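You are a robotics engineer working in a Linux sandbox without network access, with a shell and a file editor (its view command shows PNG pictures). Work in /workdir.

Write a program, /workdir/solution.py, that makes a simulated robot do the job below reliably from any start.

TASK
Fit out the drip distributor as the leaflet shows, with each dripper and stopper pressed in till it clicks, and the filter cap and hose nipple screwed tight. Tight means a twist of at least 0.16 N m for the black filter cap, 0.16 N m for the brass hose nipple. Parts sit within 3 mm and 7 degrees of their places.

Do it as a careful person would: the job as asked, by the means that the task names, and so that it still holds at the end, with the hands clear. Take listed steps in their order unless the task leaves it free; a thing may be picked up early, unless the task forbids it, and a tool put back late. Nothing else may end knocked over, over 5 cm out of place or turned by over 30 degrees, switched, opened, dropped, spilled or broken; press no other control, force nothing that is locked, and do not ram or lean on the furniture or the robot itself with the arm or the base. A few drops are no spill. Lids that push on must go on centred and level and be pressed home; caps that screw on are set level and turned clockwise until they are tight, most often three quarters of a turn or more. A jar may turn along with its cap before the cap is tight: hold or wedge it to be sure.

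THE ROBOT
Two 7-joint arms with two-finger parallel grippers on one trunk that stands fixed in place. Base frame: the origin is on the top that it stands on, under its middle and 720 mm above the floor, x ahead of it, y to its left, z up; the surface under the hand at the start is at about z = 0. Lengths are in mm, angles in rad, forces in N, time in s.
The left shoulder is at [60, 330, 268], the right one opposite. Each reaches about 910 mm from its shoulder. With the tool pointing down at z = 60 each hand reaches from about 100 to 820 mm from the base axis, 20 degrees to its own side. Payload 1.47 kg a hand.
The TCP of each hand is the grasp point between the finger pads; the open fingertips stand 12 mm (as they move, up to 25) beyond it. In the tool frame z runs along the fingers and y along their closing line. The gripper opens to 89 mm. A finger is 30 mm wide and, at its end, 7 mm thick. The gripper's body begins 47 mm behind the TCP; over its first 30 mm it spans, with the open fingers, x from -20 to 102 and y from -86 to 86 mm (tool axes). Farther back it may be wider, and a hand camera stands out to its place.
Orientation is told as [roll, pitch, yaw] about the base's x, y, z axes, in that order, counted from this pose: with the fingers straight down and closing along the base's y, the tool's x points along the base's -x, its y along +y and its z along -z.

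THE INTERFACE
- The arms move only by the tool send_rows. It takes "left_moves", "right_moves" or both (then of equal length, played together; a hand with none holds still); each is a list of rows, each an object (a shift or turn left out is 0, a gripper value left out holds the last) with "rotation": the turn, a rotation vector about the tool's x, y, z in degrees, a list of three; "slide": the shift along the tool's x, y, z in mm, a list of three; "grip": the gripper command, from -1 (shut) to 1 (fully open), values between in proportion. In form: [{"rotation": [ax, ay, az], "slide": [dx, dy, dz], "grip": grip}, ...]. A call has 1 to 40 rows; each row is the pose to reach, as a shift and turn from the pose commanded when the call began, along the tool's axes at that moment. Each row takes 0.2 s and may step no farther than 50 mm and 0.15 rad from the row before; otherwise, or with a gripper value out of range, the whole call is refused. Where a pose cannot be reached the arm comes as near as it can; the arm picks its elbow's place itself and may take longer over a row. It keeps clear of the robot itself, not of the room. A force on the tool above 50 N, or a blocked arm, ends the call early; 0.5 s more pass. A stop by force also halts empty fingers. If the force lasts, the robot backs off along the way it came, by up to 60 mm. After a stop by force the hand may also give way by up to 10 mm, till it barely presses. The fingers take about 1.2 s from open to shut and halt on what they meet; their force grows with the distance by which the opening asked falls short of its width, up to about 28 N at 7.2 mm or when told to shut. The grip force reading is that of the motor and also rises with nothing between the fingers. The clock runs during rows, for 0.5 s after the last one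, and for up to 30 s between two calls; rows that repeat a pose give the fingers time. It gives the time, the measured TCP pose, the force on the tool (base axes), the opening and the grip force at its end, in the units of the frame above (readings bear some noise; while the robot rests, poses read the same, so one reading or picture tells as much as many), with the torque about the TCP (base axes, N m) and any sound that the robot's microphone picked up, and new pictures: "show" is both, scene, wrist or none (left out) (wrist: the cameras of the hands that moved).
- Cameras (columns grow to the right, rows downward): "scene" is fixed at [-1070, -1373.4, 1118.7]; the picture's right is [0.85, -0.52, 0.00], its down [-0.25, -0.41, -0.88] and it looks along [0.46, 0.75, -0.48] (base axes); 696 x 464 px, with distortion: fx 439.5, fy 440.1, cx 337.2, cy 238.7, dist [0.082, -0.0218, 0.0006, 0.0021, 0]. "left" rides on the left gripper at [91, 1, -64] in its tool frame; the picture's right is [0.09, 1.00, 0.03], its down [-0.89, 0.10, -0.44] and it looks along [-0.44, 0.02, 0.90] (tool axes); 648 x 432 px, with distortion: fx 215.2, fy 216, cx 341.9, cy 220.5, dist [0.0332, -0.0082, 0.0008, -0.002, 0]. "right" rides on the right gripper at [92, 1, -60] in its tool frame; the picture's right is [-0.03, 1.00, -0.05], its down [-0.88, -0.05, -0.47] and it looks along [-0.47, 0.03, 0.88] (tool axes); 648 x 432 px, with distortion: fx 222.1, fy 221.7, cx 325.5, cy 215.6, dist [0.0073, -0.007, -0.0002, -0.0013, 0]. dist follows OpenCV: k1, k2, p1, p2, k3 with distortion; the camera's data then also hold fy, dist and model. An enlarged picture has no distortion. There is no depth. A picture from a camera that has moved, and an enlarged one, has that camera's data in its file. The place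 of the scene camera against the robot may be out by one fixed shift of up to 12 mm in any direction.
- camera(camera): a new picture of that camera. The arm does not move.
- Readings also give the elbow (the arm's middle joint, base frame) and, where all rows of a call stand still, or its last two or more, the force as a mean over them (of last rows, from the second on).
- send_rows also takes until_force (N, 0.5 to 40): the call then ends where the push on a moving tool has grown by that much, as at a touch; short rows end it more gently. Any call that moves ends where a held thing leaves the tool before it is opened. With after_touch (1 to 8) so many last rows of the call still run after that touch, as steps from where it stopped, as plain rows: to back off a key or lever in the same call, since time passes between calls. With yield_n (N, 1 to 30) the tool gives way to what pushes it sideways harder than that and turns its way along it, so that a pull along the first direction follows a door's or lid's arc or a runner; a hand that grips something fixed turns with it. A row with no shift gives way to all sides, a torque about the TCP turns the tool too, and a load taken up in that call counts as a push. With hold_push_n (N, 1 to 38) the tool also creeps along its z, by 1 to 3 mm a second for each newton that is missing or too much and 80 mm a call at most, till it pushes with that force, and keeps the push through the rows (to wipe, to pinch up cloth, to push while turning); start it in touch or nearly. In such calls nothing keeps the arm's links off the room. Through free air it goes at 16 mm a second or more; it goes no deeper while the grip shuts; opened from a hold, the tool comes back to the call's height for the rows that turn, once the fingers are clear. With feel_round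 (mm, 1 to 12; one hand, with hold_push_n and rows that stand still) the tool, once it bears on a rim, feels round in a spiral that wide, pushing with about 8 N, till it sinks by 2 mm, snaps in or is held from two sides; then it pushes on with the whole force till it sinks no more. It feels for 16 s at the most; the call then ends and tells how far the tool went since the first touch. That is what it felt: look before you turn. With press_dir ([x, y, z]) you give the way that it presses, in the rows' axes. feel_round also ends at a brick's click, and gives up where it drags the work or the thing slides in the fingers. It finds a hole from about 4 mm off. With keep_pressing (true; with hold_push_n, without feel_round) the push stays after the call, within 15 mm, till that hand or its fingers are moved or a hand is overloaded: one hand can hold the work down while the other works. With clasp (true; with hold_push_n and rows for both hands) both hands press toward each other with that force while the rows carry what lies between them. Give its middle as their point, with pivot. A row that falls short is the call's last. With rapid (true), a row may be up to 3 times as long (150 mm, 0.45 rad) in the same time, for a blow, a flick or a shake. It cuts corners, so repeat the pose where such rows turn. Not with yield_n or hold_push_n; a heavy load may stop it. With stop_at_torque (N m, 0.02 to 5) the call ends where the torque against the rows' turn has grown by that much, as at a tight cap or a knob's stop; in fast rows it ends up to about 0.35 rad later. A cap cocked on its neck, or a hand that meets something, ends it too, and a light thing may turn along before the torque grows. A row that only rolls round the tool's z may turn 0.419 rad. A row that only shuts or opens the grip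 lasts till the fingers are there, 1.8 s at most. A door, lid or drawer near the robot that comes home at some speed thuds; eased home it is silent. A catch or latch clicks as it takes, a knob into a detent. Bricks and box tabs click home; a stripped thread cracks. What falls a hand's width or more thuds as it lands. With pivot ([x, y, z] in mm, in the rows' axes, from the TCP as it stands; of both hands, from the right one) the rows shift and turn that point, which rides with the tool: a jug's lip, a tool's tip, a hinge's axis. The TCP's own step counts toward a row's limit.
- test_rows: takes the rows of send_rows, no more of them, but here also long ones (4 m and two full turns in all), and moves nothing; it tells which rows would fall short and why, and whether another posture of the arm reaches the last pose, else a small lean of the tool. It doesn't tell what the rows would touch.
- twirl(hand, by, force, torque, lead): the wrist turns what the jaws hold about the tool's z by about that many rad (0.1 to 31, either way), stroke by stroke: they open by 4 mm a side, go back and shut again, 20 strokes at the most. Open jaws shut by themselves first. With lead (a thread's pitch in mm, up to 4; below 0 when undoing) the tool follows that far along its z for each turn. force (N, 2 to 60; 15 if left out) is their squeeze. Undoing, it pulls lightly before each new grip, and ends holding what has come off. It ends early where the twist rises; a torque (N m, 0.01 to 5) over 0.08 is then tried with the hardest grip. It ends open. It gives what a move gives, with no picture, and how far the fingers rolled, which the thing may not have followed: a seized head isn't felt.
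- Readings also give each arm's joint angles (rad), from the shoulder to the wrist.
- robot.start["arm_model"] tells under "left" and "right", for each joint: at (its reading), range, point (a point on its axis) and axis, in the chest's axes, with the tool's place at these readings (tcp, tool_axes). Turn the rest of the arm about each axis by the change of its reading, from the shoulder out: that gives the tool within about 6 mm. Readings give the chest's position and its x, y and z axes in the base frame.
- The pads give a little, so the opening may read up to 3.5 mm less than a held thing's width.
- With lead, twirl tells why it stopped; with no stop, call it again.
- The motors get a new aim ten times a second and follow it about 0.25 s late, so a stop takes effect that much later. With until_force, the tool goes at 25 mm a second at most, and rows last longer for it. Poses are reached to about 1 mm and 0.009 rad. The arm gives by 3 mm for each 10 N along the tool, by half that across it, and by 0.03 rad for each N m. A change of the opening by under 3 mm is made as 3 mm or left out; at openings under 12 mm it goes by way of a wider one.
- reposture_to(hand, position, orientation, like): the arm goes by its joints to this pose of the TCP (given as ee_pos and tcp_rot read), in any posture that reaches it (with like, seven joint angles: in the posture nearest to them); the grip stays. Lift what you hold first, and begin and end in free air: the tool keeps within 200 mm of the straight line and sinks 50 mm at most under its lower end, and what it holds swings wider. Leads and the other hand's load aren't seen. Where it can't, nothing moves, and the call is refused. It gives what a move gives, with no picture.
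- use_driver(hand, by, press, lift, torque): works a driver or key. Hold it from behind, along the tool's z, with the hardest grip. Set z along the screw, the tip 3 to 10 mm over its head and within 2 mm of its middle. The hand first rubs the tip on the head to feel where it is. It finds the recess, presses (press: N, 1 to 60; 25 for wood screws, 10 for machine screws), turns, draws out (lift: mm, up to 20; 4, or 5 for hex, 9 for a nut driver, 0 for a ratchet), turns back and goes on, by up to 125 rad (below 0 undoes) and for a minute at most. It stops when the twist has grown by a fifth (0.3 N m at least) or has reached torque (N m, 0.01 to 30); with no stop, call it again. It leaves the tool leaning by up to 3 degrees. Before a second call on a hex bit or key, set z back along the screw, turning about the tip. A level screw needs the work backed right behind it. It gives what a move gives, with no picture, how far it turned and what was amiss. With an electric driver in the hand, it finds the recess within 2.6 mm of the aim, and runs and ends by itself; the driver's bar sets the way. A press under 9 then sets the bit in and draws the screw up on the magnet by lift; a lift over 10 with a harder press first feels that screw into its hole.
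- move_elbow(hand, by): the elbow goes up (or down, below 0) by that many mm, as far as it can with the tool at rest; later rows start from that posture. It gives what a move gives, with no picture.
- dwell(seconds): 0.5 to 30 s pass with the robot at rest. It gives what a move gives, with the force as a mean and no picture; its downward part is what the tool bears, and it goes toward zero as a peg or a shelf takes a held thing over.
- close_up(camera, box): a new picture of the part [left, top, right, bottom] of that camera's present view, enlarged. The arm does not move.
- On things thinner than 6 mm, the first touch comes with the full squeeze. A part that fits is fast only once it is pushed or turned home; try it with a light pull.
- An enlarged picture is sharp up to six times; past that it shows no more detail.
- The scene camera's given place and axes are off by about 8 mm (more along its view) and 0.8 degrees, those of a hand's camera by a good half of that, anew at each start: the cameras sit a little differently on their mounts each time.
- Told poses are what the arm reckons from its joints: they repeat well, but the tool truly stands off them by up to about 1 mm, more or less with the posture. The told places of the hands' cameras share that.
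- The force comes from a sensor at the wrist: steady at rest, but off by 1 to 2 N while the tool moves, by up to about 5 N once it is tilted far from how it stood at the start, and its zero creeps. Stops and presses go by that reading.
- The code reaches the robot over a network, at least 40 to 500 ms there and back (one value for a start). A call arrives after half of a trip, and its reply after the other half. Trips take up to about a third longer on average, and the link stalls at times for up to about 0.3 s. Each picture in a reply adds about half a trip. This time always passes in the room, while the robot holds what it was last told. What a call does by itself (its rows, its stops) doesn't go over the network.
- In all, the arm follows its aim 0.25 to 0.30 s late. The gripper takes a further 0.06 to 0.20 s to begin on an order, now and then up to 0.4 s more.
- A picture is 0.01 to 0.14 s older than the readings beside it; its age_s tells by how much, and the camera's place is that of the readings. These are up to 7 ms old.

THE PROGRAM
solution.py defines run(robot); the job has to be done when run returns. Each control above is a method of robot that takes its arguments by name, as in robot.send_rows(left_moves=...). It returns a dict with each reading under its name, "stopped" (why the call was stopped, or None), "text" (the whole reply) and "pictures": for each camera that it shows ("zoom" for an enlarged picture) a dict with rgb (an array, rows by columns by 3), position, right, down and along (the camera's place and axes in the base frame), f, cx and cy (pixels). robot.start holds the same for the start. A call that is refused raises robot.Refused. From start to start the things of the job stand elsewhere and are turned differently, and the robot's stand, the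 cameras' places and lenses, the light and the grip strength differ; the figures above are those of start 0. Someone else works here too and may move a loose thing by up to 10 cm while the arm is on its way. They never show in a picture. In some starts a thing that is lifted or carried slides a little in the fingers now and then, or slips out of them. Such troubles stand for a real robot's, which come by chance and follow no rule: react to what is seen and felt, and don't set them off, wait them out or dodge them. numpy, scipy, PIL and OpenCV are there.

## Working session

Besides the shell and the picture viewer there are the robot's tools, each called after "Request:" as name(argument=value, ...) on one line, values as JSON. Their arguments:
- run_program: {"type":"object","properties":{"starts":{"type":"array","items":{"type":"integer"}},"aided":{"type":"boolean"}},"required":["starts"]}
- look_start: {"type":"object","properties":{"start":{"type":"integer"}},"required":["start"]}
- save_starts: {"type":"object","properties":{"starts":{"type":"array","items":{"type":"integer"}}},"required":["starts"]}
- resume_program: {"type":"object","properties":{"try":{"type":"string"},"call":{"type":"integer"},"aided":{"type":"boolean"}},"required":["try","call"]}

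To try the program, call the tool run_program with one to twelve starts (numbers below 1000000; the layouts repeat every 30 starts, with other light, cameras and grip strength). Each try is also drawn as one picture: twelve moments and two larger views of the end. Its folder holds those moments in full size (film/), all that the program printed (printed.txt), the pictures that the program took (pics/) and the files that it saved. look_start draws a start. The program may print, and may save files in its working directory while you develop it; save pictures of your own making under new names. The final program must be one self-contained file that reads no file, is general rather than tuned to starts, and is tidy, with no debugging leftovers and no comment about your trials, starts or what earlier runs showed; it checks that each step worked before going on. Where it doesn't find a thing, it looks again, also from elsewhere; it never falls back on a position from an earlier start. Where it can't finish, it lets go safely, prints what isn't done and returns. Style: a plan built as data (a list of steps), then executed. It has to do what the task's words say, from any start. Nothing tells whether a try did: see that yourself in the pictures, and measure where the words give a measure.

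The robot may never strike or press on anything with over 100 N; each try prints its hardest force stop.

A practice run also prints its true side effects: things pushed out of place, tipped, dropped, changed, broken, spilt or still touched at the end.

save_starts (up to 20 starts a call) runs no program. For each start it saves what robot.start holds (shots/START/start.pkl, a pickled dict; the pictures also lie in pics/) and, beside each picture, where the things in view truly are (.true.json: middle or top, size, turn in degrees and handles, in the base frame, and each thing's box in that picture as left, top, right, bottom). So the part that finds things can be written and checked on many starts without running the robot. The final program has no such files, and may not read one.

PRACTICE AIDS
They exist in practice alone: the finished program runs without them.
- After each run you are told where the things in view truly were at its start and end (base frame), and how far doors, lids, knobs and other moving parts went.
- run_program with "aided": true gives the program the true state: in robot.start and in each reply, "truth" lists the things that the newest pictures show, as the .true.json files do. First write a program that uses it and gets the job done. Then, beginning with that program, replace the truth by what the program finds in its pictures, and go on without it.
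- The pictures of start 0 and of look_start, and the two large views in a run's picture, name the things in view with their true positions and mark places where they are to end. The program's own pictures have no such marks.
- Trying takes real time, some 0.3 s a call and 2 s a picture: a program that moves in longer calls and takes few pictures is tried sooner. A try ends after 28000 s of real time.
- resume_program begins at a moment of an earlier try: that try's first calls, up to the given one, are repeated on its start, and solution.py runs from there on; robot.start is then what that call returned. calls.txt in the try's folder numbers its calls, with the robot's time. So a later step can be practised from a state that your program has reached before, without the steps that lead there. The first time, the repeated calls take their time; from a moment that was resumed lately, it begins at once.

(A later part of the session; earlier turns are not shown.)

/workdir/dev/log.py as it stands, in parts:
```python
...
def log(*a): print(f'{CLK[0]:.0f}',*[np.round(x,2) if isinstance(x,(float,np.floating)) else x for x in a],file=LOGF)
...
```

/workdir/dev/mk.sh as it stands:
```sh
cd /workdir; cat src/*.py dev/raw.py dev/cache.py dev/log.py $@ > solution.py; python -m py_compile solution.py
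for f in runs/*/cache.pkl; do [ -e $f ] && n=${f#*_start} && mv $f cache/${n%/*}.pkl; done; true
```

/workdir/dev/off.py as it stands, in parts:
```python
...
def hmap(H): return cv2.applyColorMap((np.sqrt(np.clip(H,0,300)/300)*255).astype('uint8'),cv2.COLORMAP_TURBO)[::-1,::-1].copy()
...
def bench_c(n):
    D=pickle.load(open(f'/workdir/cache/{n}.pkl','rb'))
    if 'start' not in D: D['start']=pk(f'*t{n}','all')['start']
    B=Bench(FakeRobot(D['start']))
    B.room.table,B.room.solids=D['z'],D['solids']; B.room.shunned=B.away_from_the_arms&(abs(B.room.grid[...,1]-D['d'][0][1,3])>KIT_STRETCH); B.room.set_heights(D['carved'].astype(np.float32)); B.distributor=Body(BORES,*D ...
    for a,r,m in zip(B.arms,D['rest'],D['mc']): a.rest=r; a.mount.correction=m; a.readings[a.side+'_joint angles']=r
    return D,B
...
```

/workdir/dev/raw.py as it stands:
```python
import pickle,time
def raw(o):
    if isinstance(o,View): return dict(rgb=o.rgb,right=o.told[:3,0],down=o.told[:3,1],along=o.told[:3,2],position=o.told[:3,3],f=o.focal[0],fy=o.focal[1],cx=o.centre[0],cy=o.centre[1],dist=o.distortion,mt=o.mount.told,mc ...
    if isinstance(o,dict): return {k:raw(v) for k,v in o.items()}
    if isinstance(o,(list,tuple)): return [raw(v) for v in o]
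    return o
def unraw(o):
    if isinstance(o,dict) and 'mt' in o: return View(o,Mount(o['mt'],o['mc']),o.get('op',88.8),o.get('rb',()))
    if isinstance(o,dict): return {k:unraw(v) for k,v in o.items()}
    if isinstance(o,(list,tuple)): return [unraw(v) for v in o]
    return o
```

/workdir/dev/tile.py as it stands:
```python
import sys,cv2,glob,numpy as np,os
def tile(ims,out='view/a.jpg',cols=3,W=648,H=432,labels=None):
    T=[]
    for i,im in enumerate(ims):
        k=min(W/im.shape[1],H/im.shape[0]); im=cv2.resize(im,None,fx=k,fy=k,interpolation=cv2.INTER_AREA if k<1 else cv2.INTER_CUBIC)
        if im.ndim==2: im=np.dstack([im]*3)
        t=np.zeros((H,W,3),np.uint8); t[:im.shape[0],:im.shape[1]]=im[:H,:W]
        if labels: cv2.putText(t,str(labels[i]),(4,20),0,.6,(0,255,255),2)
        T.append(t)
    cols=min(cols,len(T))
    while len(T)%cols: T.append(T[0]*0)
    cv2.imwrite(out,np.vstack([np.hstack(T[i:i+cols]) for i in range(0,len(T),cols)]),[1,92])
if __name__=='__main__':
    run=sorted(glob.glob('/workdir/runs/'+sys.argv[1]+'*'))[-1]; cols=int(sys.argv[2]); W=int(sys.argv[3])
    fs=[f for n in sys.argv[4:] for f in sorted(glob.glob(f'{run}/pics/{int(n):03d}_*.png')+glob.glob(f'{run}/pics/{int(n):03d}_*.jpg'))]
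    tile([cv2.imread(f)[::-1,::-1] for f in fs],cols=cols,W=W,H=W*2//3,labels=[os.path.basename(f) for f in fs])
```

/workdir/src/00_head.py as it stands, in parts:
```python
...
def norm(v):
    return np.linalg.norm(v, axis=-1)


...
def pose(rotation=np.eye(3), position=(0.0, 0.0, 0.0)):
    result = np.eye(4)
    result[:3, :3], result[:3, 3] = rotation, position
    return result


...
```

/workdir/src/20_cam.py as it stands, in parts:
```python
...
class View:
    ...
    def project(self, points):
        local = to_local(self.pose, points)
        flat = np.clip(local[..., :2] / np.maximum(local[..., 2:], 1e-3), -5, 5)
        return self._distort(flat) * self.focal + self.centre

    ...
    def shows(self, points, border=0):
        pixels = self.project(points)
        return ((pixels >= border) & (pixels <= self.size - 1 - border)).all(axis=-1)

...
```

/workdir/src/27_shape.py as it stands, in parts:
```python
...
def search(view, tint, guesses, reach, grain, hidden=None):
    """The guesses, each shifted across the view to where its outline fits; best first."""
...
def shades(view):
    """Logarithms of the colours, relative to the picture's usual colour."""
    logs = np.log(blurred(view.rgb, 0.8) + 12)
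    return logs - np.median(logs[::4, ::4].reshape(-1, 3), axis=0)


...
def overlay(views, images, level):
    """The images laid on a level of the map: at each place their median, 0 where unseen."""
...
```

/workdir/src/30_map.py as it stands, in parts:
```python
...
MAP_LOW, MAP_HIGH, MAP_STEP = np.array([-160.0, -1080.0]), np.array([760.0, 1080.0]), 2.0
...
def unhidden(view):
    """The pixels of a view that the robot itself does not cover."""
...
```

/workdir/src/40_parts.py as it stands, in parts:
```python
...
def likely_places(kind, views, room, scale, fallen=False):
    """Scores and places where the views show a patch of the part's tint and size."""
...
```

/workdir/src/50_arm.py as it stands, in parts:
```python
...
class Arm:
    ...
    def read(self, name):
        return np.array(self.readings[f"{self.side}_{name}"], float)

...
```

```bash
cd /workdir && sh dev/mk.sh; python dev/ins.py '042*' | sed 's/\( tw\)\{3,\}/ tw+/g; s/ R\b//g; s/ <d>//g; s/FR\[[^]]*\]/FR/g; s/ p1[07]//g; s/ p24//g' | cut -c1-330; cat dev/off.py dev/lg.sh dev/cache.py
```

```text
042_start51
 119 hose nipple |l r75 laid |r d-37 t11.5 tw+ H0.04
 368 mesh filter |l d-15 t3.8 H0.51
 444 filter cap |l d0 t11.6 tw+ H-0.11
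 600 red dripper |r d50 <the red dripper is no longer where it wa> ? |r d50 t11.3 FR snap
 698 red dripper |r r-60 laid |r d-45 t14.3 FR snap
 806 red dripper |r r-90 laid |r d-37 t5. snap
 905 blue dripper |r r-110 skew35 laid |r d50 t2.9 snap
 1016 blue dripper |r d65 t5.5 snap
 1072 green dripper |r r-90 skew72 laid |r d-37 t13.9 FR snap
 1180 white stopper |r r-110 skew-55 laid |r d-37 t10.8 <the white stopper did not go into its se> t4.8 snap
 1307 white stopper |r r-90 laid |r d-37 t4.9 H2.29 p15 p27 snap p33
 1456 END 306 MB 176.57
042_start67
 169 hose nipple |r r90 laid |l d-37 t12.5 FR tw+ H0.47
 604 mesh filter ? ? ? ? |l d40 t33.3 H0.68
 764 filter cap |l d50 t14.4 FR tw+ H0.67
 1007 red dripper |r r110 skew-88 laid |l d-30 t7. snap
 1164 red dripper |l r90 laid |l d-30 t14.6 FR snap
 1341 red dripper |r r-90 laid |l d-30 t12.6 FR snap
 1497 blue dripper |r d-30 t15.9 FR snap
 1581 blue dripper |l d-37 t9.1 snap
 1666 green dripper |l r105 laid |l d-30 t13.1 FR snap
 1851 white stopper |l r-90 skew72 laid |l d-30 t13. FR snap
 2032 white stopper ? |l r75 laid |l d-37 t4.5 snap
 2234 END 301 MB 181.7
042_start74
 138 hose nipple |l d50 t10.7 tw+ H-0.25
 348 mesh filter |l d0 t3. H0.25
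 420 filter cap |l d15 t16.3 FR tw+ H-0.13
 605 red dripper |r r-75 laid |l d-30 t5.8 snap
 729 red dripper |r d-45 t9.4 snap
 804 red dripper |r r-90 skew88 laid |r d57 t5.8 snap
 916 blue dripper |r r50 skew72 <the right hand fell short> |r r-50 skew-88 B |r r90 skew88 B |r r-30 skew-72 STOP laid ? |r d57 <the blue dripper is no longer where it w> ? |r d-30 <the blue dripper is no longer where it w> ? |r d30 <the blue dripper is no longer where it w> ? ? ? |r s0 |r r-90 laid |l d-30 t4.6 snap
 1298 blue dripper ? ? ? ? ? ? ? ? ? ? ? ? ? ? ? ? ? ? ? ? ? ? ? ? ? ? ? ? ? ? ? ? ? ? ? ? ? ? ? ? ? ? ? ?
 2063 END 309 MB 219.8
042_start75
 116 hose nipple |l r90 laid |r d-37 t15.4 FR tw <the right hand fell short> H5.87 tw <the right hand fell short> H5.17 tw+ H-1.53
 462 mesh filter ? |l d-15 t4.4 H-0.64
 557 filter cap ? ? ? ? ? ? ? ? ? <the left hand fell short> <the left hand fell short> <the left hand fell short> <the left hand fell short> ? ? ? ? ? ? ? ? ? ? ? |r d-37 t15.2 FR tw+ H-1.32
 1021 red dripper |r r-105 laid |r d-37 t14.3 FR snap
 1140 red dripper |r r90 <the red dripper is no longer where it wa> ? |r d-30 t4.9 snap
 1222 red dripper |r d-45 t4.4 snap
 1275 blue dripper |r r-90 laid |r d-30 t13.7 FR snap
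 1376 blue dripper |r d-37 t14.1 FR snap
 1440 green dripper |r r-120 laid |r d-45 t14. FR snap
 1539 white stopper |r r-90 laid |r d-30 t10.4 <the white stopper did not go into its se> t13.9 FR snap
 1648 white stopper |r r-90 laid |r d-37 t14.4 FR snap
 1752 END 302 MB 204.67
042_start77
 129 hose nipple |l r105 <the hose nipple is no longer where it wa> ? |l r70 skew-72 laid |l d-37 t13.6 FR tw+ H-0.24
 495 mesh filter ? ? ? ? |l d-15 t32.5 FR H0.2
 646 filter cap ? ? |l d-0 t15.2 FR tw+ H-0.18
 882 red dripper |r r90 laid |l d-30 t12.9 FR snap
 1002 red dripper |r d-37 t5. snap
 1068 red dripper |r s20 ? |r r90 skew-72 <the fingers met something on their way t> |r r-90 laid |l d-30 t11.3 FR snap
 1263 blue dripper |r r-75 laid |l d-30 t5.3 snap
 1377 blue dripper |r d-30 t12.5 FR snap
 1448 green dripper |r r90 laid |l d-30 t4.9 snap
 1573 white stopper |r r90 laid |l d-30 t4.9 snap
 1686 white stopper |r r90 laid |r d-37 t6.2 snap
 1802 END 303 MB 205.54
042_start78
 133 hose nipple |l r-90 laid |l d-37 t16. FR tw+ H-0.23
 415 mesh filter ? |l d-15 t3.9 H0.24
 497 filter cap |l d-15 <the filter cap is no longer where it was> |l d-30 t15.8 FR tw+ H-0.48
 708 red dripper |r r105 laid |r r105 laid |l d-37 t5.6 snap
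 903 red dripper |r s-20 ? |l s20 ? |l r90 skew-72 laid |l d65 t13.1 FR snap
 1138 red dripper |l d65 t13.1 FR snap
 1217 blue dripper |r r105 laid |l d65 t9.1 H1.6 p15 snap p27
 1384 blue dripper |l r135 <the left hand fell short> <the left hand fell short> |l r-130 skew72 laid |r d65 t13. FR snap
 1580 green dripper |r r-90 laid |l d-45 t5.2 snap
 1720 white stopper |r r90 laid |l d-37 t5.1 snap
 1865 white stopper |l r-130 skew72 laid |l d-37 t8.9 snap
 2000 END 302 MB 219.79
042_start79
 145 hose nipple |l r75 laid |l d50 t9.8 tw+ H-1.78
 392 mesh filter |l d0 t35. FR H-0.97
 458 filter cap |l d-30 t14.8 FR tw+ H-1.9
 661 red dripper |r r-120 laid |l d-30 t4.3 snap
 775 red dripper |l d-45 t5.1 snap
 838 red dripper |l r110 skew-35 laid |l d-45 t4.9 snap
 945 blue dripper |r r90 laid |l d65 t4.9 snap
 1068 blue dripper |l r-120 laid |r d-30 t12.2 FR snap
 1178 green dripper |r s40 ? |r s40 ? |r r-90 skew35 laid |l d-45 t4.3 snap
 1422 white stopper |l r90 <the white stopper is no longer where it > ? |l r75 laid |r d-30 t13.3 FR snap
 1561 white stopper |l r-90 laid |l d-37 t12. snap FR
 1672 END 300 MB 194.4
042_start98
 120 hose nipple |l d-45 t14.4 FR tw+ H0.35
 399 mesh filter |l d0 t34.6 FR H0.86
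 488 filter cap ? ? ? ? ? ? ? ? ? ? ? ? ? ? ? ? ? ? ? ? ? ? ? ? ? ? ? ? ? ? ? ? ? ? ? ? ? ? ? ? ? ? ? ? ? ? ? ? ? ? ? ? ? ? ? ? ? ? ? ?
 1272 END 300 MB 145.63
import sys,glob,pickle,time,os,types
sys.path.insert(0,'/workdir/dev')
_src=''.join(open(f).read() for f in sorted(glob.glob('/workdir/src/*.py')))
open(f'/tmp/sol_{os.getpid()}.py','w').write(_src)
S=types.ModuleType('sol'); sys.modules['sol']=S; exec(compile(_src,f'/tmp/sol_{os.getpid()}.py','exec'),S.__dict__)
globals().update({k:v for k,v in S.__dict__.items() if not k.startswith('__')})
from tile import tile
np.set_printoptions(precision=2,suppress=True,linewidth=170)
def surveys(): return sorted(glob.glob('/workdir/runs/*/survey.pkl'),key=sno)
def sno(f): return int(f.split('_start')[1].split('/')[0])
def load(f):
    if isinstance(f,int): f=[g for g in surveys() if sno(g)==f][-1]
    D=pickle.load(open(f,'rb')); st=D['start']; D['mount']={}; D['no']=sno(f)
    for s in('left','right'):
        m=Mount(); v=View(st['pictures'][s],m)
        m.told=np.linalg.inv(pose(Rotation.from_euler('xyz',st[s+'_tcp_rot']).as_matrix()@attitude(180),st[s+'_ee_pos']))@v.told
        D['mount'][s]=m; D['wide'][s]=[View(p,m) for p in D['wide'][s]]; D['finger'][s]=[View(p,m) for p in D['finger'][s]]
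    D['zoom']=[(t,View(p,D['mount'][s])) for s,t,p in D['zoom']]
    D['table']=np.median([t['centre'][2]-t['size'][2]/2 for t in D['truth'] if t.get('tilt')==0 and 'dripper' not in t['name'] and 'stopper' not in t['name']])
    return D
def draw(marks,verts=None,im=None,gam=1):
    im=(255*(marks.view.rgb[:,:,::-1]/255.)**gam).astype('uint8') if im is None else im
    for p in marks.pixels: cv2.circle(im,tuple(np.round(p).astype(int).tolist()),1,(0,0,255),-1)
    if verts is not None:
        for p in marks.pixels+marks.misfit(verts)[:,None]*marks.normals: cv2.circle(im,tuple(np.round(p).astype(int).tolist()),1,(0,255,0),-1)
    return im

def cal(f):
    D=load(f); c=f'/tmp/cal_{D["no"]}.pkl'
    if not os.path.exists(c):
        for s in('left','right'): calibrate(D['wide'][s])
        pickle.dump(({s:D['mount'][s].correction for s in('left','right')},table_height(D['wide']['left']+D['wide']['right'])),open(c,'wb'))
    C,D['z']=pickle.load(open(c,'rb'))
    for s in C: D['mount'][s].correction=C[s]
    ch=[Chain(D['start'],s) for s in('left','right')]
    for s in C:
        for v,q in zip(D['wide'][s],D['post'][s]):
            b=[c.balls(np.array(p),hand_balls(88.8,[91,0,-62])) for c,p in zip(ch,q)]
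            v.robot=np.vstack([MAST,ch[0].column,ch[1].column]+[x[0] for y in b for x in y[:2]]+[b[s=='left'][2][0]])
    D['views']=D['wide']['left']+D['wide']['right']
    return D
exec(open('/workdir/dev/raw.py').read())
def pk(pat,name): return unraw(pickle.load(open(sorted(glob.glob(f'/workdir/runs/{pat}/{name}.pkl'))[-1],'rb')))
def bgr(v,g=.7): return (255*(v.rgb[:,:,::-1]/255.)**g).astype('uint8')
def hmap(H): return cv2.applyColorMap((np.sqrt(np.clip(H,0,300)/300)*255).astype('uint8'),cv2.COLORMAP_TURBO)[::-1,::-1].copy()
def over(v,*bodies,im=None):
    im=bgr(v).copy() if im is None else im
    for b,c in zip(bodies,((0,255,0),(0,0,255),(255,0,255))):
        if b is not None:
            for p in b.outline(v).pixels: cv2.circle(im,tuple(np.round(p).astype(int).tolist()),1,c,-1)
    return im
KINDS={'red dripper':RED,'green dripper':GREEN,'blue dripper':BLUE,'white stopper':WHITE,'brass hose nipple':NIPPLE,'mesh filter':FILTER,'black filter cap':CAP}
def alls(): return sorted({sno(f):f for f in sorted(glob.glob('/workdir/runs/*/all.pkl'))})
def room_of(n):
    D=pk(f'*t{n}','all'); R=Room(); R.table=D['z']; c=f'/tmp/carve{n}.npy'
    if not os.path.exists(c): np.save(c,carve_heights(D['views'],D['z']))
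    R.carved=np.load(c)
    for y in(330,-330): R.solids+=[np.array([60,y,0])+p for p in (lathe((14, 65)), slab((-95, -50), (-42, 42), 55), slab((-86, 81), (-65.5, 65.5), 0))]
    for y in(330,-330): R.stands|=footprint(np.array([60,y,0])+np.vstack(STAND),MAP_STEP)
    R.add_solid(Body(HOUSING,*D['d'])); R.add_solid(Body(RACK,*D['r'])); return D,R
class FakeRobot:
    class Refused(Exception): pass
    def __init__(s,start): s.start=start
def bench_of(n,cls=None):
    D,R=room_of(n); B=(cls or Bench)(FakeRobot(D['start'])); B.room.__dict__.update(R.__dict__); B.views=D['views']; B.distributor=Body(BORES,*D['d'])
    for a,r,m in zip(B.arms,D['rest'],D['mc']): a.rest=r; a.mount.correction=m; a.readings[a.side+'_joint angles']=r
    return D,B
def bench_c(n):
    D=pickle.load(open(f'/workdir/cache/{n}.pkl','rb'))
    if 'start' not in D: D['start']=pk(f'*t{n}','all')['start']
    B=Bench(FakeRobot(D['start']))
    B.room.table,B.room.solids=D['z'],D['solids']; B.room.shunned=B.away_from_the_arms&(abs(B.room.grid[...,1]-D['d'][0][1,3])>KIT_STRETCH); B.room.set_heights(D['carved'].astype(np.float32)); B.distributor=Body(BORES,*D['d']); B.views=unraw(D['views'])
    for a,r,m in zip(B.arms,D['rest'],D['mc']): a.rest=r; a.mount.correction=m; a.readings[a.side+'_joint angles']=r
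    return D,B
def fit_upto(B,n):
    for st in PLAN[:n]:
        s=SEATS[st.seat]; g=Body(st.part.pieces,pose(position=B.distributor.point([s.x,s.y,s.top])),B.distributor.scale); B.room.add_solid(g); B.room.fitted=np.vstack([B.room.fitted,[*g.point(UP*7),st.part.waist[2]]])
def pics(run,B,t0,t1):
    import json; out=[]
    for l in open(f'/workdir/runs/{run}/calls.txt'):
        w=l.split()
        if len(w)>3 and w[0].isdigit() and t0<=float(w[1])<=t1:
            for f in glob.glob(f'/workdir/runs/{run}/pics/{int(w[0]):03d}_*.png'):
                j=json.load(open(f[:-3]+'json')); j['rgb']=cv2.imread(f)[:,:,::-1]; out.append((f,j))
    return out
awk -v a=$2 -v b=$3 '$1>=a&&$1<=b' $(ls -d /workdir/runs/*_start$1/log.txt | tail -1) | grep -v -e carry -e 'no way there' | tr -s ' ' | cut -c1-${4:-140}
import glob,os,re
np.set_printoptions(precision=1,suppress=True,linewidth=170)
def cached(B,robot):
    for f in sorted(glob.glob('/workdir/cache/*.pkl')):
        D=pickle.load(open(f,'rb'))
        if abs(D['f']-robot.start['pictures']['left']['f'])<1e-6: break
    else: return False
    B.room.table,B.room.solids=D['z'],D['solids']; B.room.shunned=B.away_from_the_arms&(abs(B.room.grid[...,1]-D['d'][0][1,3])>KIT_STRETCH); B.room.set_heights(D['carved'].astype(np.float32)); B.distributor=Body(BORES,*D['d']); B.views=unraw(D['views'])
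    for a,r,m in zip(B.arms,D['rest'],D['mc']): a.rest=r; a.mount.correction=m; a.move(shifted(a.tool,UP*max(0,400-a.tool[2,3])),40)
    for a in sorted(B.arms,key=lambda a:-a.outward*a.tool[1,3]): a.travel(a.rest)
    B.D=D; return True
```

View /workdir/runs/042_start98/film.png

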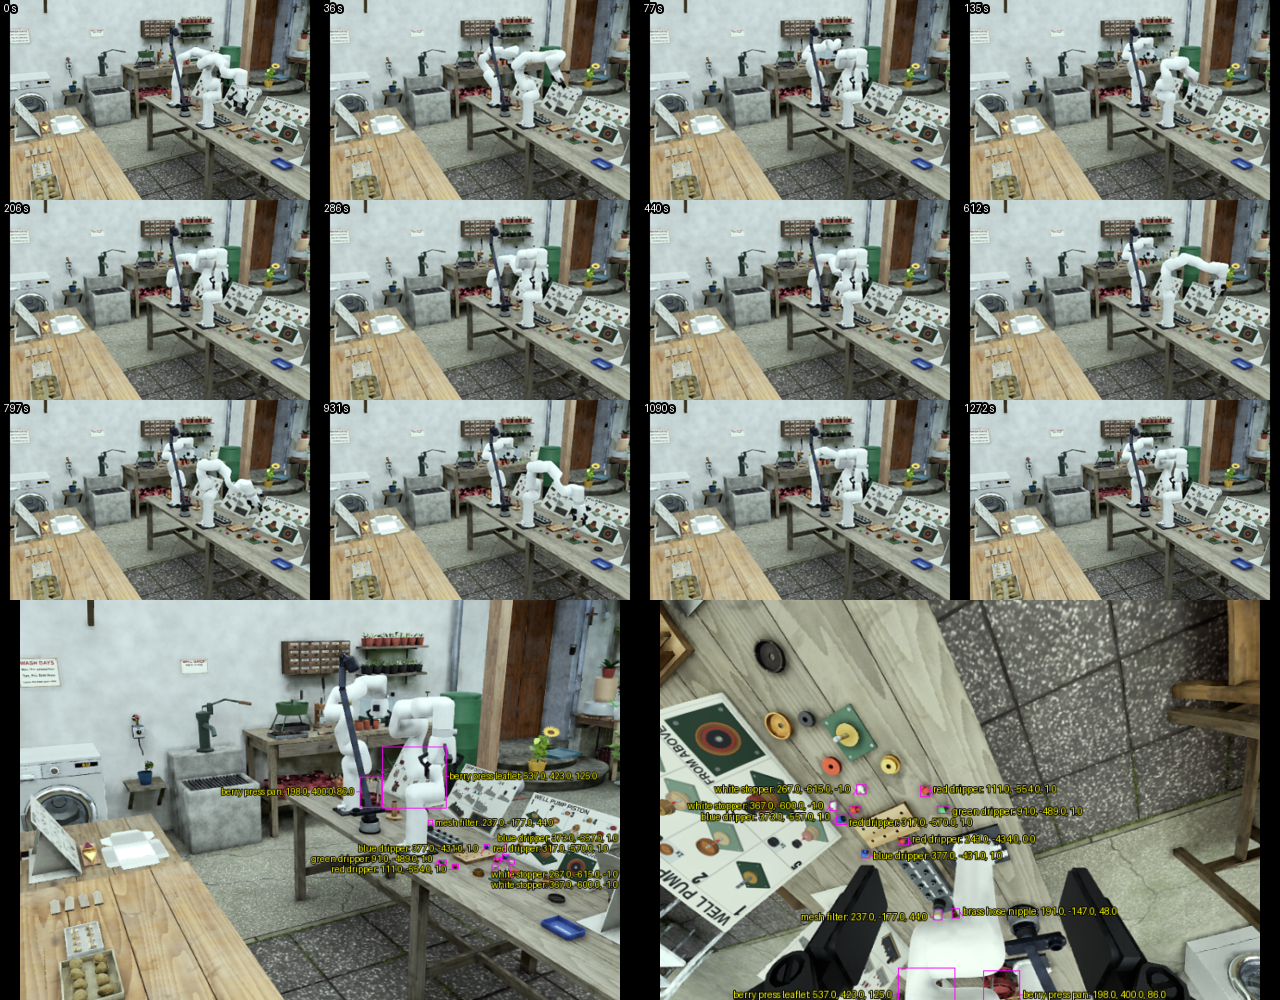

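```bash
cd /workdir && cat > dev/t23.py <<'E'
exec(open('/workdir/dev/off.py').read())
n=int(sys.argv[1]); D,B=bench_c(n); R=B.room
k=globals()[sys.argv[2]]
L=sorted(likely_places(k,B.views,R,B.distributor.scale),key=lambda l:-l[0])
for s,p in L[:12]: print(round(s,3),p)
ims=[]
for lv in (5,38):
    im=np.dstack([overlay(B.views,(v.rgb[...,c].astype(np.float32) for v in B.views),R.table+lv) for c in (2,1,0)]).astype('uint8')
    for s,p in L[:12]: cv2.circle(im,tuple(((p[:2]-MAP_LOW)/2)[::-1].astype(int).tolist()),14,(0,0,255),1)
    y=int((B.distributor.frame[1,3]-MAP_LOW[1])/2)
    ims.append(im[:400,max(0,y-300):y+300][::-1,::-1])
ims.append(hmap(R.loose[:400,max(0,y-300):y+300])); ims.append(hmap(R.carved[:400,max(0,y-300):y+300]))
cv2.imwrite('view/a.jpg',np.vstack([np.hstack(ims[:2]),np.hstack(ims[2:])]))
E
python dev/t23.py 98 CAP; sh dev/lg.sh 98 488 640 | grep -e identify -e examine | head -30;  sh dev/lg.sh 75 557 900 | grep -e identify -e examine -e short| head -40
```

```text
0.521 [   2.   -400.     13.15]
0.242 [182.   310.    13.15]
0.094 [ 520.   -166.     13.15]
0.084 [ 292.   -788.     13.15]
0.05 [526.    10.    13.15]
0.045 [104.   398.    13.15]
0.041 [ 200.   -694.     13.15]
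0.037 [ 450.   -798.     13.15]
0.023 [594.   280.    13.15]
0.021 [ 510.   -284.     13.15]
0.018 [ 580.   -892.     13.15]
0.012 [ 582.   -822.     13.15]
507 identify filter cap [ 2. -400. 13.2] None #11
515 identify filter cap [ 520. -166. 13.2] None #12
525 identify filter cap [ 292. -788. 13.2] None #13
533 identify filter cap [ 294. -804. 13.2] None #14
542 identify filter cap [ 458. -724. 13.2] None #15
550 identify filter cap [ 312. -796. 13.2] None #16
557 identify filter cap [ 320. -892. 13.2] None #17
564 identify filter cap [ 216. -794. 13.2] None #18
571 identify filter cap [ 388. -576. 13.2] None #19
580 identify filter cap [ 382. -452. 13.2] None #20
626 identify filter cap [ 0. -404. 13.2] None #21
633 identify filter cap [ -12. -300. 47.2] None #22
576 identify filter cap [ 532. -336. 19.3] None #15
583 identify filter cap [ 522. -160. 19.3] None #16
593 identify filter cap [ 82. -256. 19.3] None #17
601 identify filter cap [ 410. -498. 19.3] None #18
619 identify filter cap [490. 28. 19.3] None #19
639 identify filter cap [128. 258. 19.3] None #20
654 identify filter cap [-66. 250. 19.3] None #21
666 identify filter cap [-24. 334. 53.3] None #22
679 identify filter cap [-12. 350. 53.3] None #23
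685 TROUBLE the left hand fell short
693 TROUBLE the left hand fell short
701 TROUBLE the left hand fell short
709 TROUBLE the left hand fell short
750 identify filter cap [ 76. -256. 19.3] None #24
757 identify filter cap [ 154. -336. 19.3] None #25
766 identify filter cap [ 520. -164. 19.3] None #26
772 identify filter cap [ 530. -336. 19.3] None #27
781 identify filter cap [ 234. -248. 53.3] None #28
792 identify filter cap [ 598. -748. 19.3] None #29
799 identify filter cap [ 348. -816. 19.3] None #30
805 identify filter cap [ 468. -720. 19.3] None #31
813 identify filter cap [ 336. -806. 19.3] None #32
820 identify filter cap [ 282. -784. 19.3] None #33
853 identify filter cap [ 116. -254. 19.3] None #34
860 identify filter cap [ 60. -250. 19.3] [ 49.2 -236.1 15.3] h18 e90 m0.78 #35
```

View /workdir/view/a.jpg

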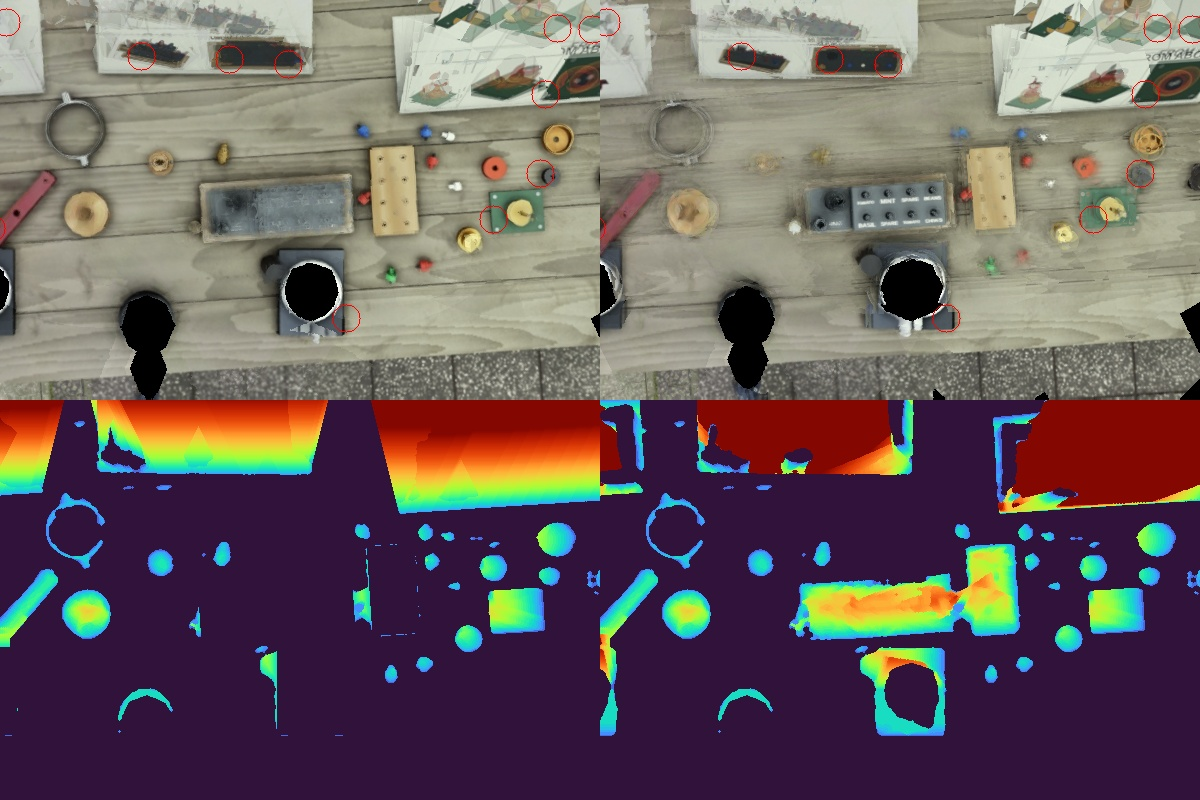

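```bash
cd /workdir && cat > dev/t24.py <<'E'
exec(open('/workdir/dev/off.py').read())
import re,json
CAPS={98:np.array([110,-252,10.])}
for f in sorted(glob.glob('runs/*/log.txt')):
    m=re.search(r'identify filter cap .*\] \[(.*)\] h(\S+) e90',open(f).read())
    n=int(f.split('_start')[1].split('/')[0])
    if m and os.path.exists(f'cache/{n}.pkl') and n not in CAPS: CAPS[n]=np.array(m[1].split(),float)
pickle.dump(CAPS,open('/tmp/caps.pkl','wb'))
for n,c in sorted(CAPS.items()):
    D,B=bench_c(n); R=B.room
    def col(p):
        out=[]
        for v in B.views:
            if v.shows(p,5) and norm((v.pose[:3,3]-p)[:2])<350:
                px=v.project(p).round().astype(int)
                if unhidden(v)[px[1],px[0]]: out.append(shades(v)[px[1],px[0]])
        return np.median(out,0) if out else np.zeros(3)
    a=min(B.arms,key=lambda a:norm(a.base-c))
    print(n,c.round(),round(norm((c-a.base)[:2])),'cap',col(np.array([*c[:2],R.table+38*B.distributor.scale])),'plate',np.median([col(a.base+[72,y,R.table]) for y in(-56,56)],0))
E
python dev/t24.py; sh dev/lg.sh 74 916 1330 170
```

```text
30 [ 165. -417.   26.] 137 cap [-0.37 -0.32 -0.21] plate [-0.52 -0.42 -0.23]
31 [240. 804.  19.] 507 cap [-0.55 -0.49 -0.38] plate [-0.55 -0.36 -0.09]
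32 [136. 588.  22.] 269 cap [-0.58 -0.52 -0.42] plate [-0.64 -0.51 -0.33]
33 [203. 611.  19.] 316 cap [-0.47 -0.38 -0.29] plate [-0.53 -0.38 -0.21]
34 [404. 450.  16.] 365 cap [-0.37 -0.34 -0.2 ] plate [-0.35 -0.27 -0.05]
35 [344. 320.  16.] 284 cap [-0.57 -0.48 -0.33] plate [-0.49 -0.36 -0.15]
36 [ 401. -116.   22.] 403 cap [-0.63 -0.6  -0.48] plate [-0.56 -0.48 -0.27]
37 [ 28. 195.  23.] 139 cap [-0.63 -0.57 -0.4 ] plate [-0.78 -0.67 -0.47]
39 [ 329. -114.   18.] 345 cap [-0.4  -0.33 -0.26] plate [-0.4  -0.28 -0.13]
40 [445. 521.  10.] 430 cap [-0.43 -0.38 -0.24] plate [-0.56 -0.31  0.02]
41 [418. 550.   9.] 420 cap [-0.41 -0.37 -0.28] plate [-0.36 -0.27 -0.11]
42 [ 351. -215.   21.] 313 cap [-0.25 -0.21 -0.11] plate [-0.28 -0.19 -0.03]
43 [ 443. -201.   10.] 404 cap [-0.6  -0.52 -0.42] plate [-0.59 -0.45 -0.3 ]
44 [145.  38.  16.] 304 cap [-0.5  -0.41 -0.34] plate [-0.54 -0.42 -0.28]
45 [  48. -236.   14.] 94 cap [-0.49 -0.45 -0.35] plate [-0.39 -0.28 -0.1 ]
46 [326. 476.  16.] 304 cap [-0.57 -0.52 -0.39] plate [-0.58 -0.48 -0.28]
48 [407. 463.  14.] 371 cap [-0.38 -0.34 -0.19] plate [-0.46 -0.36 -0.15]
50 [421. 442.  10.] 378 cap [-0.14 -0.15 -0.14] plate [-0.58 -0.45 -0.33]
51 [337. -98.  10.] 361 cap [-0.47 -0.44 -0.28] plate [-0.48 -0.39 -0.18]
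55 [362. 565.  20.] 383 cap [-0.46 -0.38 -0.26] plate [-0.41 -0.27 -0.09]
67 [ 28. 196.  17.] 138 cap [-0.36 -0.33 -0.2 ] plate [-0.52 -0.44 -0.24]
74 [145.  37.  16.] 305 cap [-0.39 -0.33 -0.26] plate [-0.59 -0.48 -0.35]
75 [  49. -236.   15.] 94 cap [-0.49 -0.42 -0.34] plate [-0.3  -0.2  -0.06]
77 [ 406. -225.   16.] 362 cap [-0.41 -0.35 -0.27] plate [-0.58 -0.46 -0.3 ]
78 [406. 464.  15.] 371 cap [-0.55 -0.45 -0.37] plate [-0.55 -0.4  -0.22]
79 [143. 520.  18.] 207 cap [-0.3  -0.22 -0.05] plate [-0.51 -0.37 -0.16]
98 [ 110. -252.   10.] 93 cap [-0.62 -0.57 -0.44] plate [-0.49 -0.4  -0.2 ]
916 check [ 0.5 -0.2 -0.8] [-0.1 0.3 -0.1] m1.00 s0.82 #38
916 STEP blue dripper at the front port 1
932 identify blue dripper [ 72. -416. 10.6] [ 65.2 -417.1 6.6] h-158 e0 m0.97 #39
932 choose right 11.3 rough phi50 skew72 play16
944 hover [0.2 2.9 0.1] [ 0. 0. -1.] m0.88 s0.82 #40
948 TROUBLE the right hand fell short
965 identify blue dripper [ 65.2 -417.1 6.6] [ 64.9 -417.4 6.6] h-158 e0 m0.95 #41
965 choose right 12.83 rough phi-50 skew-88 play16
969 barred right [ 70. -429.7 80.3]
969 choose right 13.91 rough phi90 skew88 play16
969 barred right [ 68.5 -424.8 82.8]
969 choose right 14.45 rough phi-30 skew-72 play16
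978 hover [0.5 0.8 0.1] [ 0. 0. -0.1] m0.97 s0.92 #42
985 took 0.08
1007 STOP send_rows stopped in row 1 (right hand): the held thing left the tool; the commanded pose is now the measured one [-0.1 0.7 -0.3]
1007 touch 3 [-0.3 0.1 25.3]
1010 laid
1023 identify blue dripper [ 416. -372. 6.6] None #43
1033 identify blue dripper [ 380. -394. 10.6] [ 388.6 -394.5 8.3] h-180 e31 m0.95 #44
1033 choose right 5.04 direct phi57 skew-0 play10
1046 hover [-0.4 -0.3 -0. ] [2.9 0.2 4.8] m0.58 s-0.00 #45
1046 TROUBLE the blue dripper is no longer where it was
1060 identify blue dripper [ 388.6 -394.5 8.3] None #46
1067 identify blue dripper [ 436. -394. 10.6] [ 443.7 -392.6 8.2] h-179 e31 m0.97 #47
1067 choose right 5.13 direct phi-30 skew0 play16
1085 hover [-0.3 0.2 0. ] [0.4 0. 0.7] m0.69 s-0.00 #48
1085 TROUBLE the blue dripper is no longer where it was
1100 identify blue dripper [ 443.7 -392.6 8.2] None #49
1107 identify blue dripper [ 498. -392. 10.6] [ 505.5 -392.8 8.3] h-179 e31 m0.99 #50
1107 choose right 9.59 direct phi30 skew-0 play6
1121 hover [ 2.2 -0.3 0. ] [2.9 0.2 4.8] m0.66 s0.00 #51
1121 TROUBLE the blue dripper is no longer where it was
1141 identify blue dripper [ 505.5 -392.8 8.3] None #52
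1149 identify blue dripper [ 560. -392. 10.6] None #53
1160 identify blue dripper [ 576. -392. 10.6] None #54
1170 identify blue dripper [ 338. -550. 10.6] [ 338.8 -553.8 6.6] h18 e0 m1.00 #55
1170 choose right 1.04 shove phi0 skew0 [33.6 9.6 0. ] 106 [ 313.3 -561.1 24.9]
1199 identify blue dripper [ 372.4 -544.2 6.6] [ 377.5 -548. 6.6] h15 e0 m0.96 #56
1199 choose right 7.82 rough phi-90 skew0 play16
1210 hover [0.1 1.1 0. ] [0. 0. 0.1] m0.96 s1.00 #57
1218 took -0.24
1218 hand [ 0.4 -0.4 0.5] [-0. -0.2 0.1] m0.82 s1.03 #58
1227 touch 3 [ 0.3 -0.3 4.6]
1230 laid
1241 identify blue dripper [ 368. -240. 6.6] [ 367.4 -240.3 6.6] h90 e0 m0.99 #59
1241 choose left 4.07 direct phi-30 skew-0 play16
1257 hover [ 1.1 0.6 -0. ] [0. 0. 0.2] m0.98 s0.89 #60
1265 took -0.24
1265 hand [0. 0.1 0.1] [ 0.1 0.5 -0. ] m0.94 s0.81 #61
1274 hand [0.3 0.7 0.6] [ 0.2 0.3 -0.1] m0.99 s0.43 #62
1274 seat [-0.6 1. 1.3] #63
1284 touch 4 [0.1 0.2 4.6]
1287 push 10 {} [ 206.6 -157.6 70.8] [-2. 5. 9.8] {}
1289 push 17 {} [ 206.5 -157.7 70.4] [-3.2 8.3 19.7] {}
1291 HEARD snap send_rows
1291 push 24 {} [ 206.5 -157.2 69. ] [-1.5 5.7 26.9] {}
1298 check [-0.5 0.2 -0.5] [ 0.1 0.3 -0.1] m0.82 s0.77 #64
1298 STEP blue dripper at the front port 4
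1316 identify blue dripper [ 338.8 -553.8 6.6] None #65
```

```bash
cd /workdir && grep -h -A4 -E 'identify (red|blue|green|white).* e(2[5-9]|3[0-9]) ' runs/*/log.txt | grep -e identify -e hover | tr -s ' ' | cut -c1-130 | head -50; echo; sh dev/lg.sh 78 903 1060 170; echo; sh dev/lg.sh 79 1178 1340 170; echo; sh dev/lg.sh 77 1068 1200 170
```

```text
1005 identify blue dripper [454.9 270.5 2.4] [465.9 274.7 3. ] h102 e31 m1.00 #42
1022 hover [-0.1 -1.3 -0.1] [-0. 0.1 -0.1] m0.82 s0.97 #43
648 identify red dripper [432. 496. 4.6] [433.1 495.7 2.4] h166 e31 m0.92 #32
659 hover [ 0.6 0.3 -0.1] [-0. 0. -0.1] m0.92 s0.73 #33
1331 identify red dripper [414. 80. 8.3] [413. 81. 6.] h63 e31 m0.93 #48
1353 hover [ 1.4 -0.9 -0.1] [-0.1 -0.1 0.2] m0.95 s0.64 #49
1384 identify red dripper [413. 81. 6.] [413.1 81.1 6.1] h63 e31 m0.97 #50
1401 hover [0.6 0.2 0. ] [ 0. 0.1 -0.1] m0.81 s0.69 #51
1033 identify blue dripper [ 380. -394. 10.6] [ 388.6 -394.5 8.3] h-180 e31 m0.95 #44
1046 hover [-0.4 -0.3 -0. ] [2.9 0.2 4.8] m0.58 s-0.00 #45
1060 identify blue dripper [ 388.6 -394.5 8.3] None #46
1067 identify blue dripper [ 436. -394. 10.6] [ 443.7 -392.6 8.2] h-179 e31 m0.97 #47
1085 hover [-0.3 0.2 0. ] [0.4 0. 0.7] m0.69 s-0.00 #48
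1100 identify blue dripper [ 443.7 -392.6 8.2] None #49
1107 identify blue dripper [ 498. -392. 10.6] [ 505.5 -392.8 8.3] h-179 e31 m0.99 #50
1121 hover [ 2.2 -0.3 0. ] [2.9 0.2 4.8] m0.66 s0.00 #51
1141 identify blue dripper [ 505.5 -392.8 8.3] None #52

903 check [-1.9 0.5 0. ] [ 0.2 0.6 -0.2] m0.81 s0.77 #33
903 STEP red dripper at the front port 3
919 identify red dripper [208. 238. 8.9] [204.3 237.9 4.9] h165 e0 m0.96 #34
919 choose right 10.93 shove phi-20 skew0 [-59.9 -4.2 0. ] 4 [247.3 240.9 33.4]
943 touch 6 [28.2 2.6 2.9]
974 identify red dripper [144.4 233.7 4.9] None #35
982 identify red dripper [204.3 237.9 4.9] [195. 239.5 4.9] h162 e0 m0.98 #36
982 choose left 12.52 shove phi20 skew0 [-45. 0. 0.] -90 [229.2 243.4 34.2]
998 touch 6 [29.7 0.3 0.7]
1014 identify red dripper [150. 239.5 4.9] None #37
1022 identify red dripper [195. 239.5 4.9] [188.2 238.8 4.9] h162 e0 m0.96 #38
1022 choose left 15.79 rough phi90 skew-72 play10
1038 hover [-0.9 -2.6 0. ] [ 0. 0. -0.2] m0.97 s0.58 #39
1046 took -0.08

1178 check [0.4 0.7 1. ] [-0. 0.5 0. ] m0.81 s0.79 #59
1178 STEP green dripper at the back port 2
1200 identify green dripper [288. 290. 13.] [287.8 285.8 9. ] h-32 e0 m0.98 #60
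1200 choose right 10.33 shove phi40 skew0 [83.1 17.7 0. ] -168 [274.9 275.7 39.2]
1226 touch 6 [-51.4 -10.7 1.5]
1250 identify green dripper [370.9 303.5 9. ] None #61
1257 identify green dripper [287.8 285.8 9. ] [310.3 292.5 9. ] h-43 e0 m0.97 #62
1257 choose right 9.38 shove phi40 skew0 [63.6 13.5 0. ] 102 [299.7 275. 39.2]
1303 identify green dripper [373.9 306. 9. ] None #63
1311 identify green dripper [310.3 292.5 9. ] [320.5 296.1 10.5] h-16 e-37 m0.98 #64
1311 choose right 17.13 rough phi-90 skew35 play10
1326 hover [ 0. -1.6 -0. ] [-0. 0. -0.] m0.96 s0.66 #65
1334 took -1.07

1068 check [-1.8 -0.2 0.9] [-0. 0.5 0. ] m0.81 s0.43 #41
1068 STEP red dripper at the back port 4
1081 identify red dripper [ 336. -444. 11.5] [ 333.2 -444.9 7.5] h154 e0 m0.99 #42
1081 choose right 8.86 shove phi20 skew0 [84.3 70.7 0. ] -50 [ 318.3 -447. 38.1]
1102 touch 6 [-74.1 -62.2 0.8]
1117 identify red dripper [ 417.5 -374.2 7.5] None #43
1125 identify red dripper [ 333.2 -444.9 7.5] [ 339.1 -439.8 7.5] h143 e0 m0.98 #44
1125 choose right 14.09 rough phi90 skew-72 play6
1135 hover [ 0.2 -0.5 0. ] [ 0. 0. -0.4] m0.95 s0.50 #45
1139 touch 5 [0.7 0.2 8.4]
1139 TROUBLE the fingers met something on their way to the red dripper
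1153 identify red dripper [ 339.1 -439.8 7.5] [ 339.5 -440.1 7.5] h143 e0 m0.99 #46
1153 choose right 14.14 rough phi-90 skew0 play6
1162 hover [-0.4 0.4 -0. ] [0. 0. 0.1] m0.95 s0.68 #47
1169 took -0.47
1169 hand [-0.3 -0.2 0. ] [-0. 0.1 0.1] m0.90 s0.77 #48
1177 touch 3 [0.7 0.1 3.9]
1180 laid
1192 identify red dripper [ 416. -336. 7.5] [ 416.9 -334.6 7.5] h90 e0 m0.99 #49
1192 choose left 4.18 direct phi-30 skew0 play16
```

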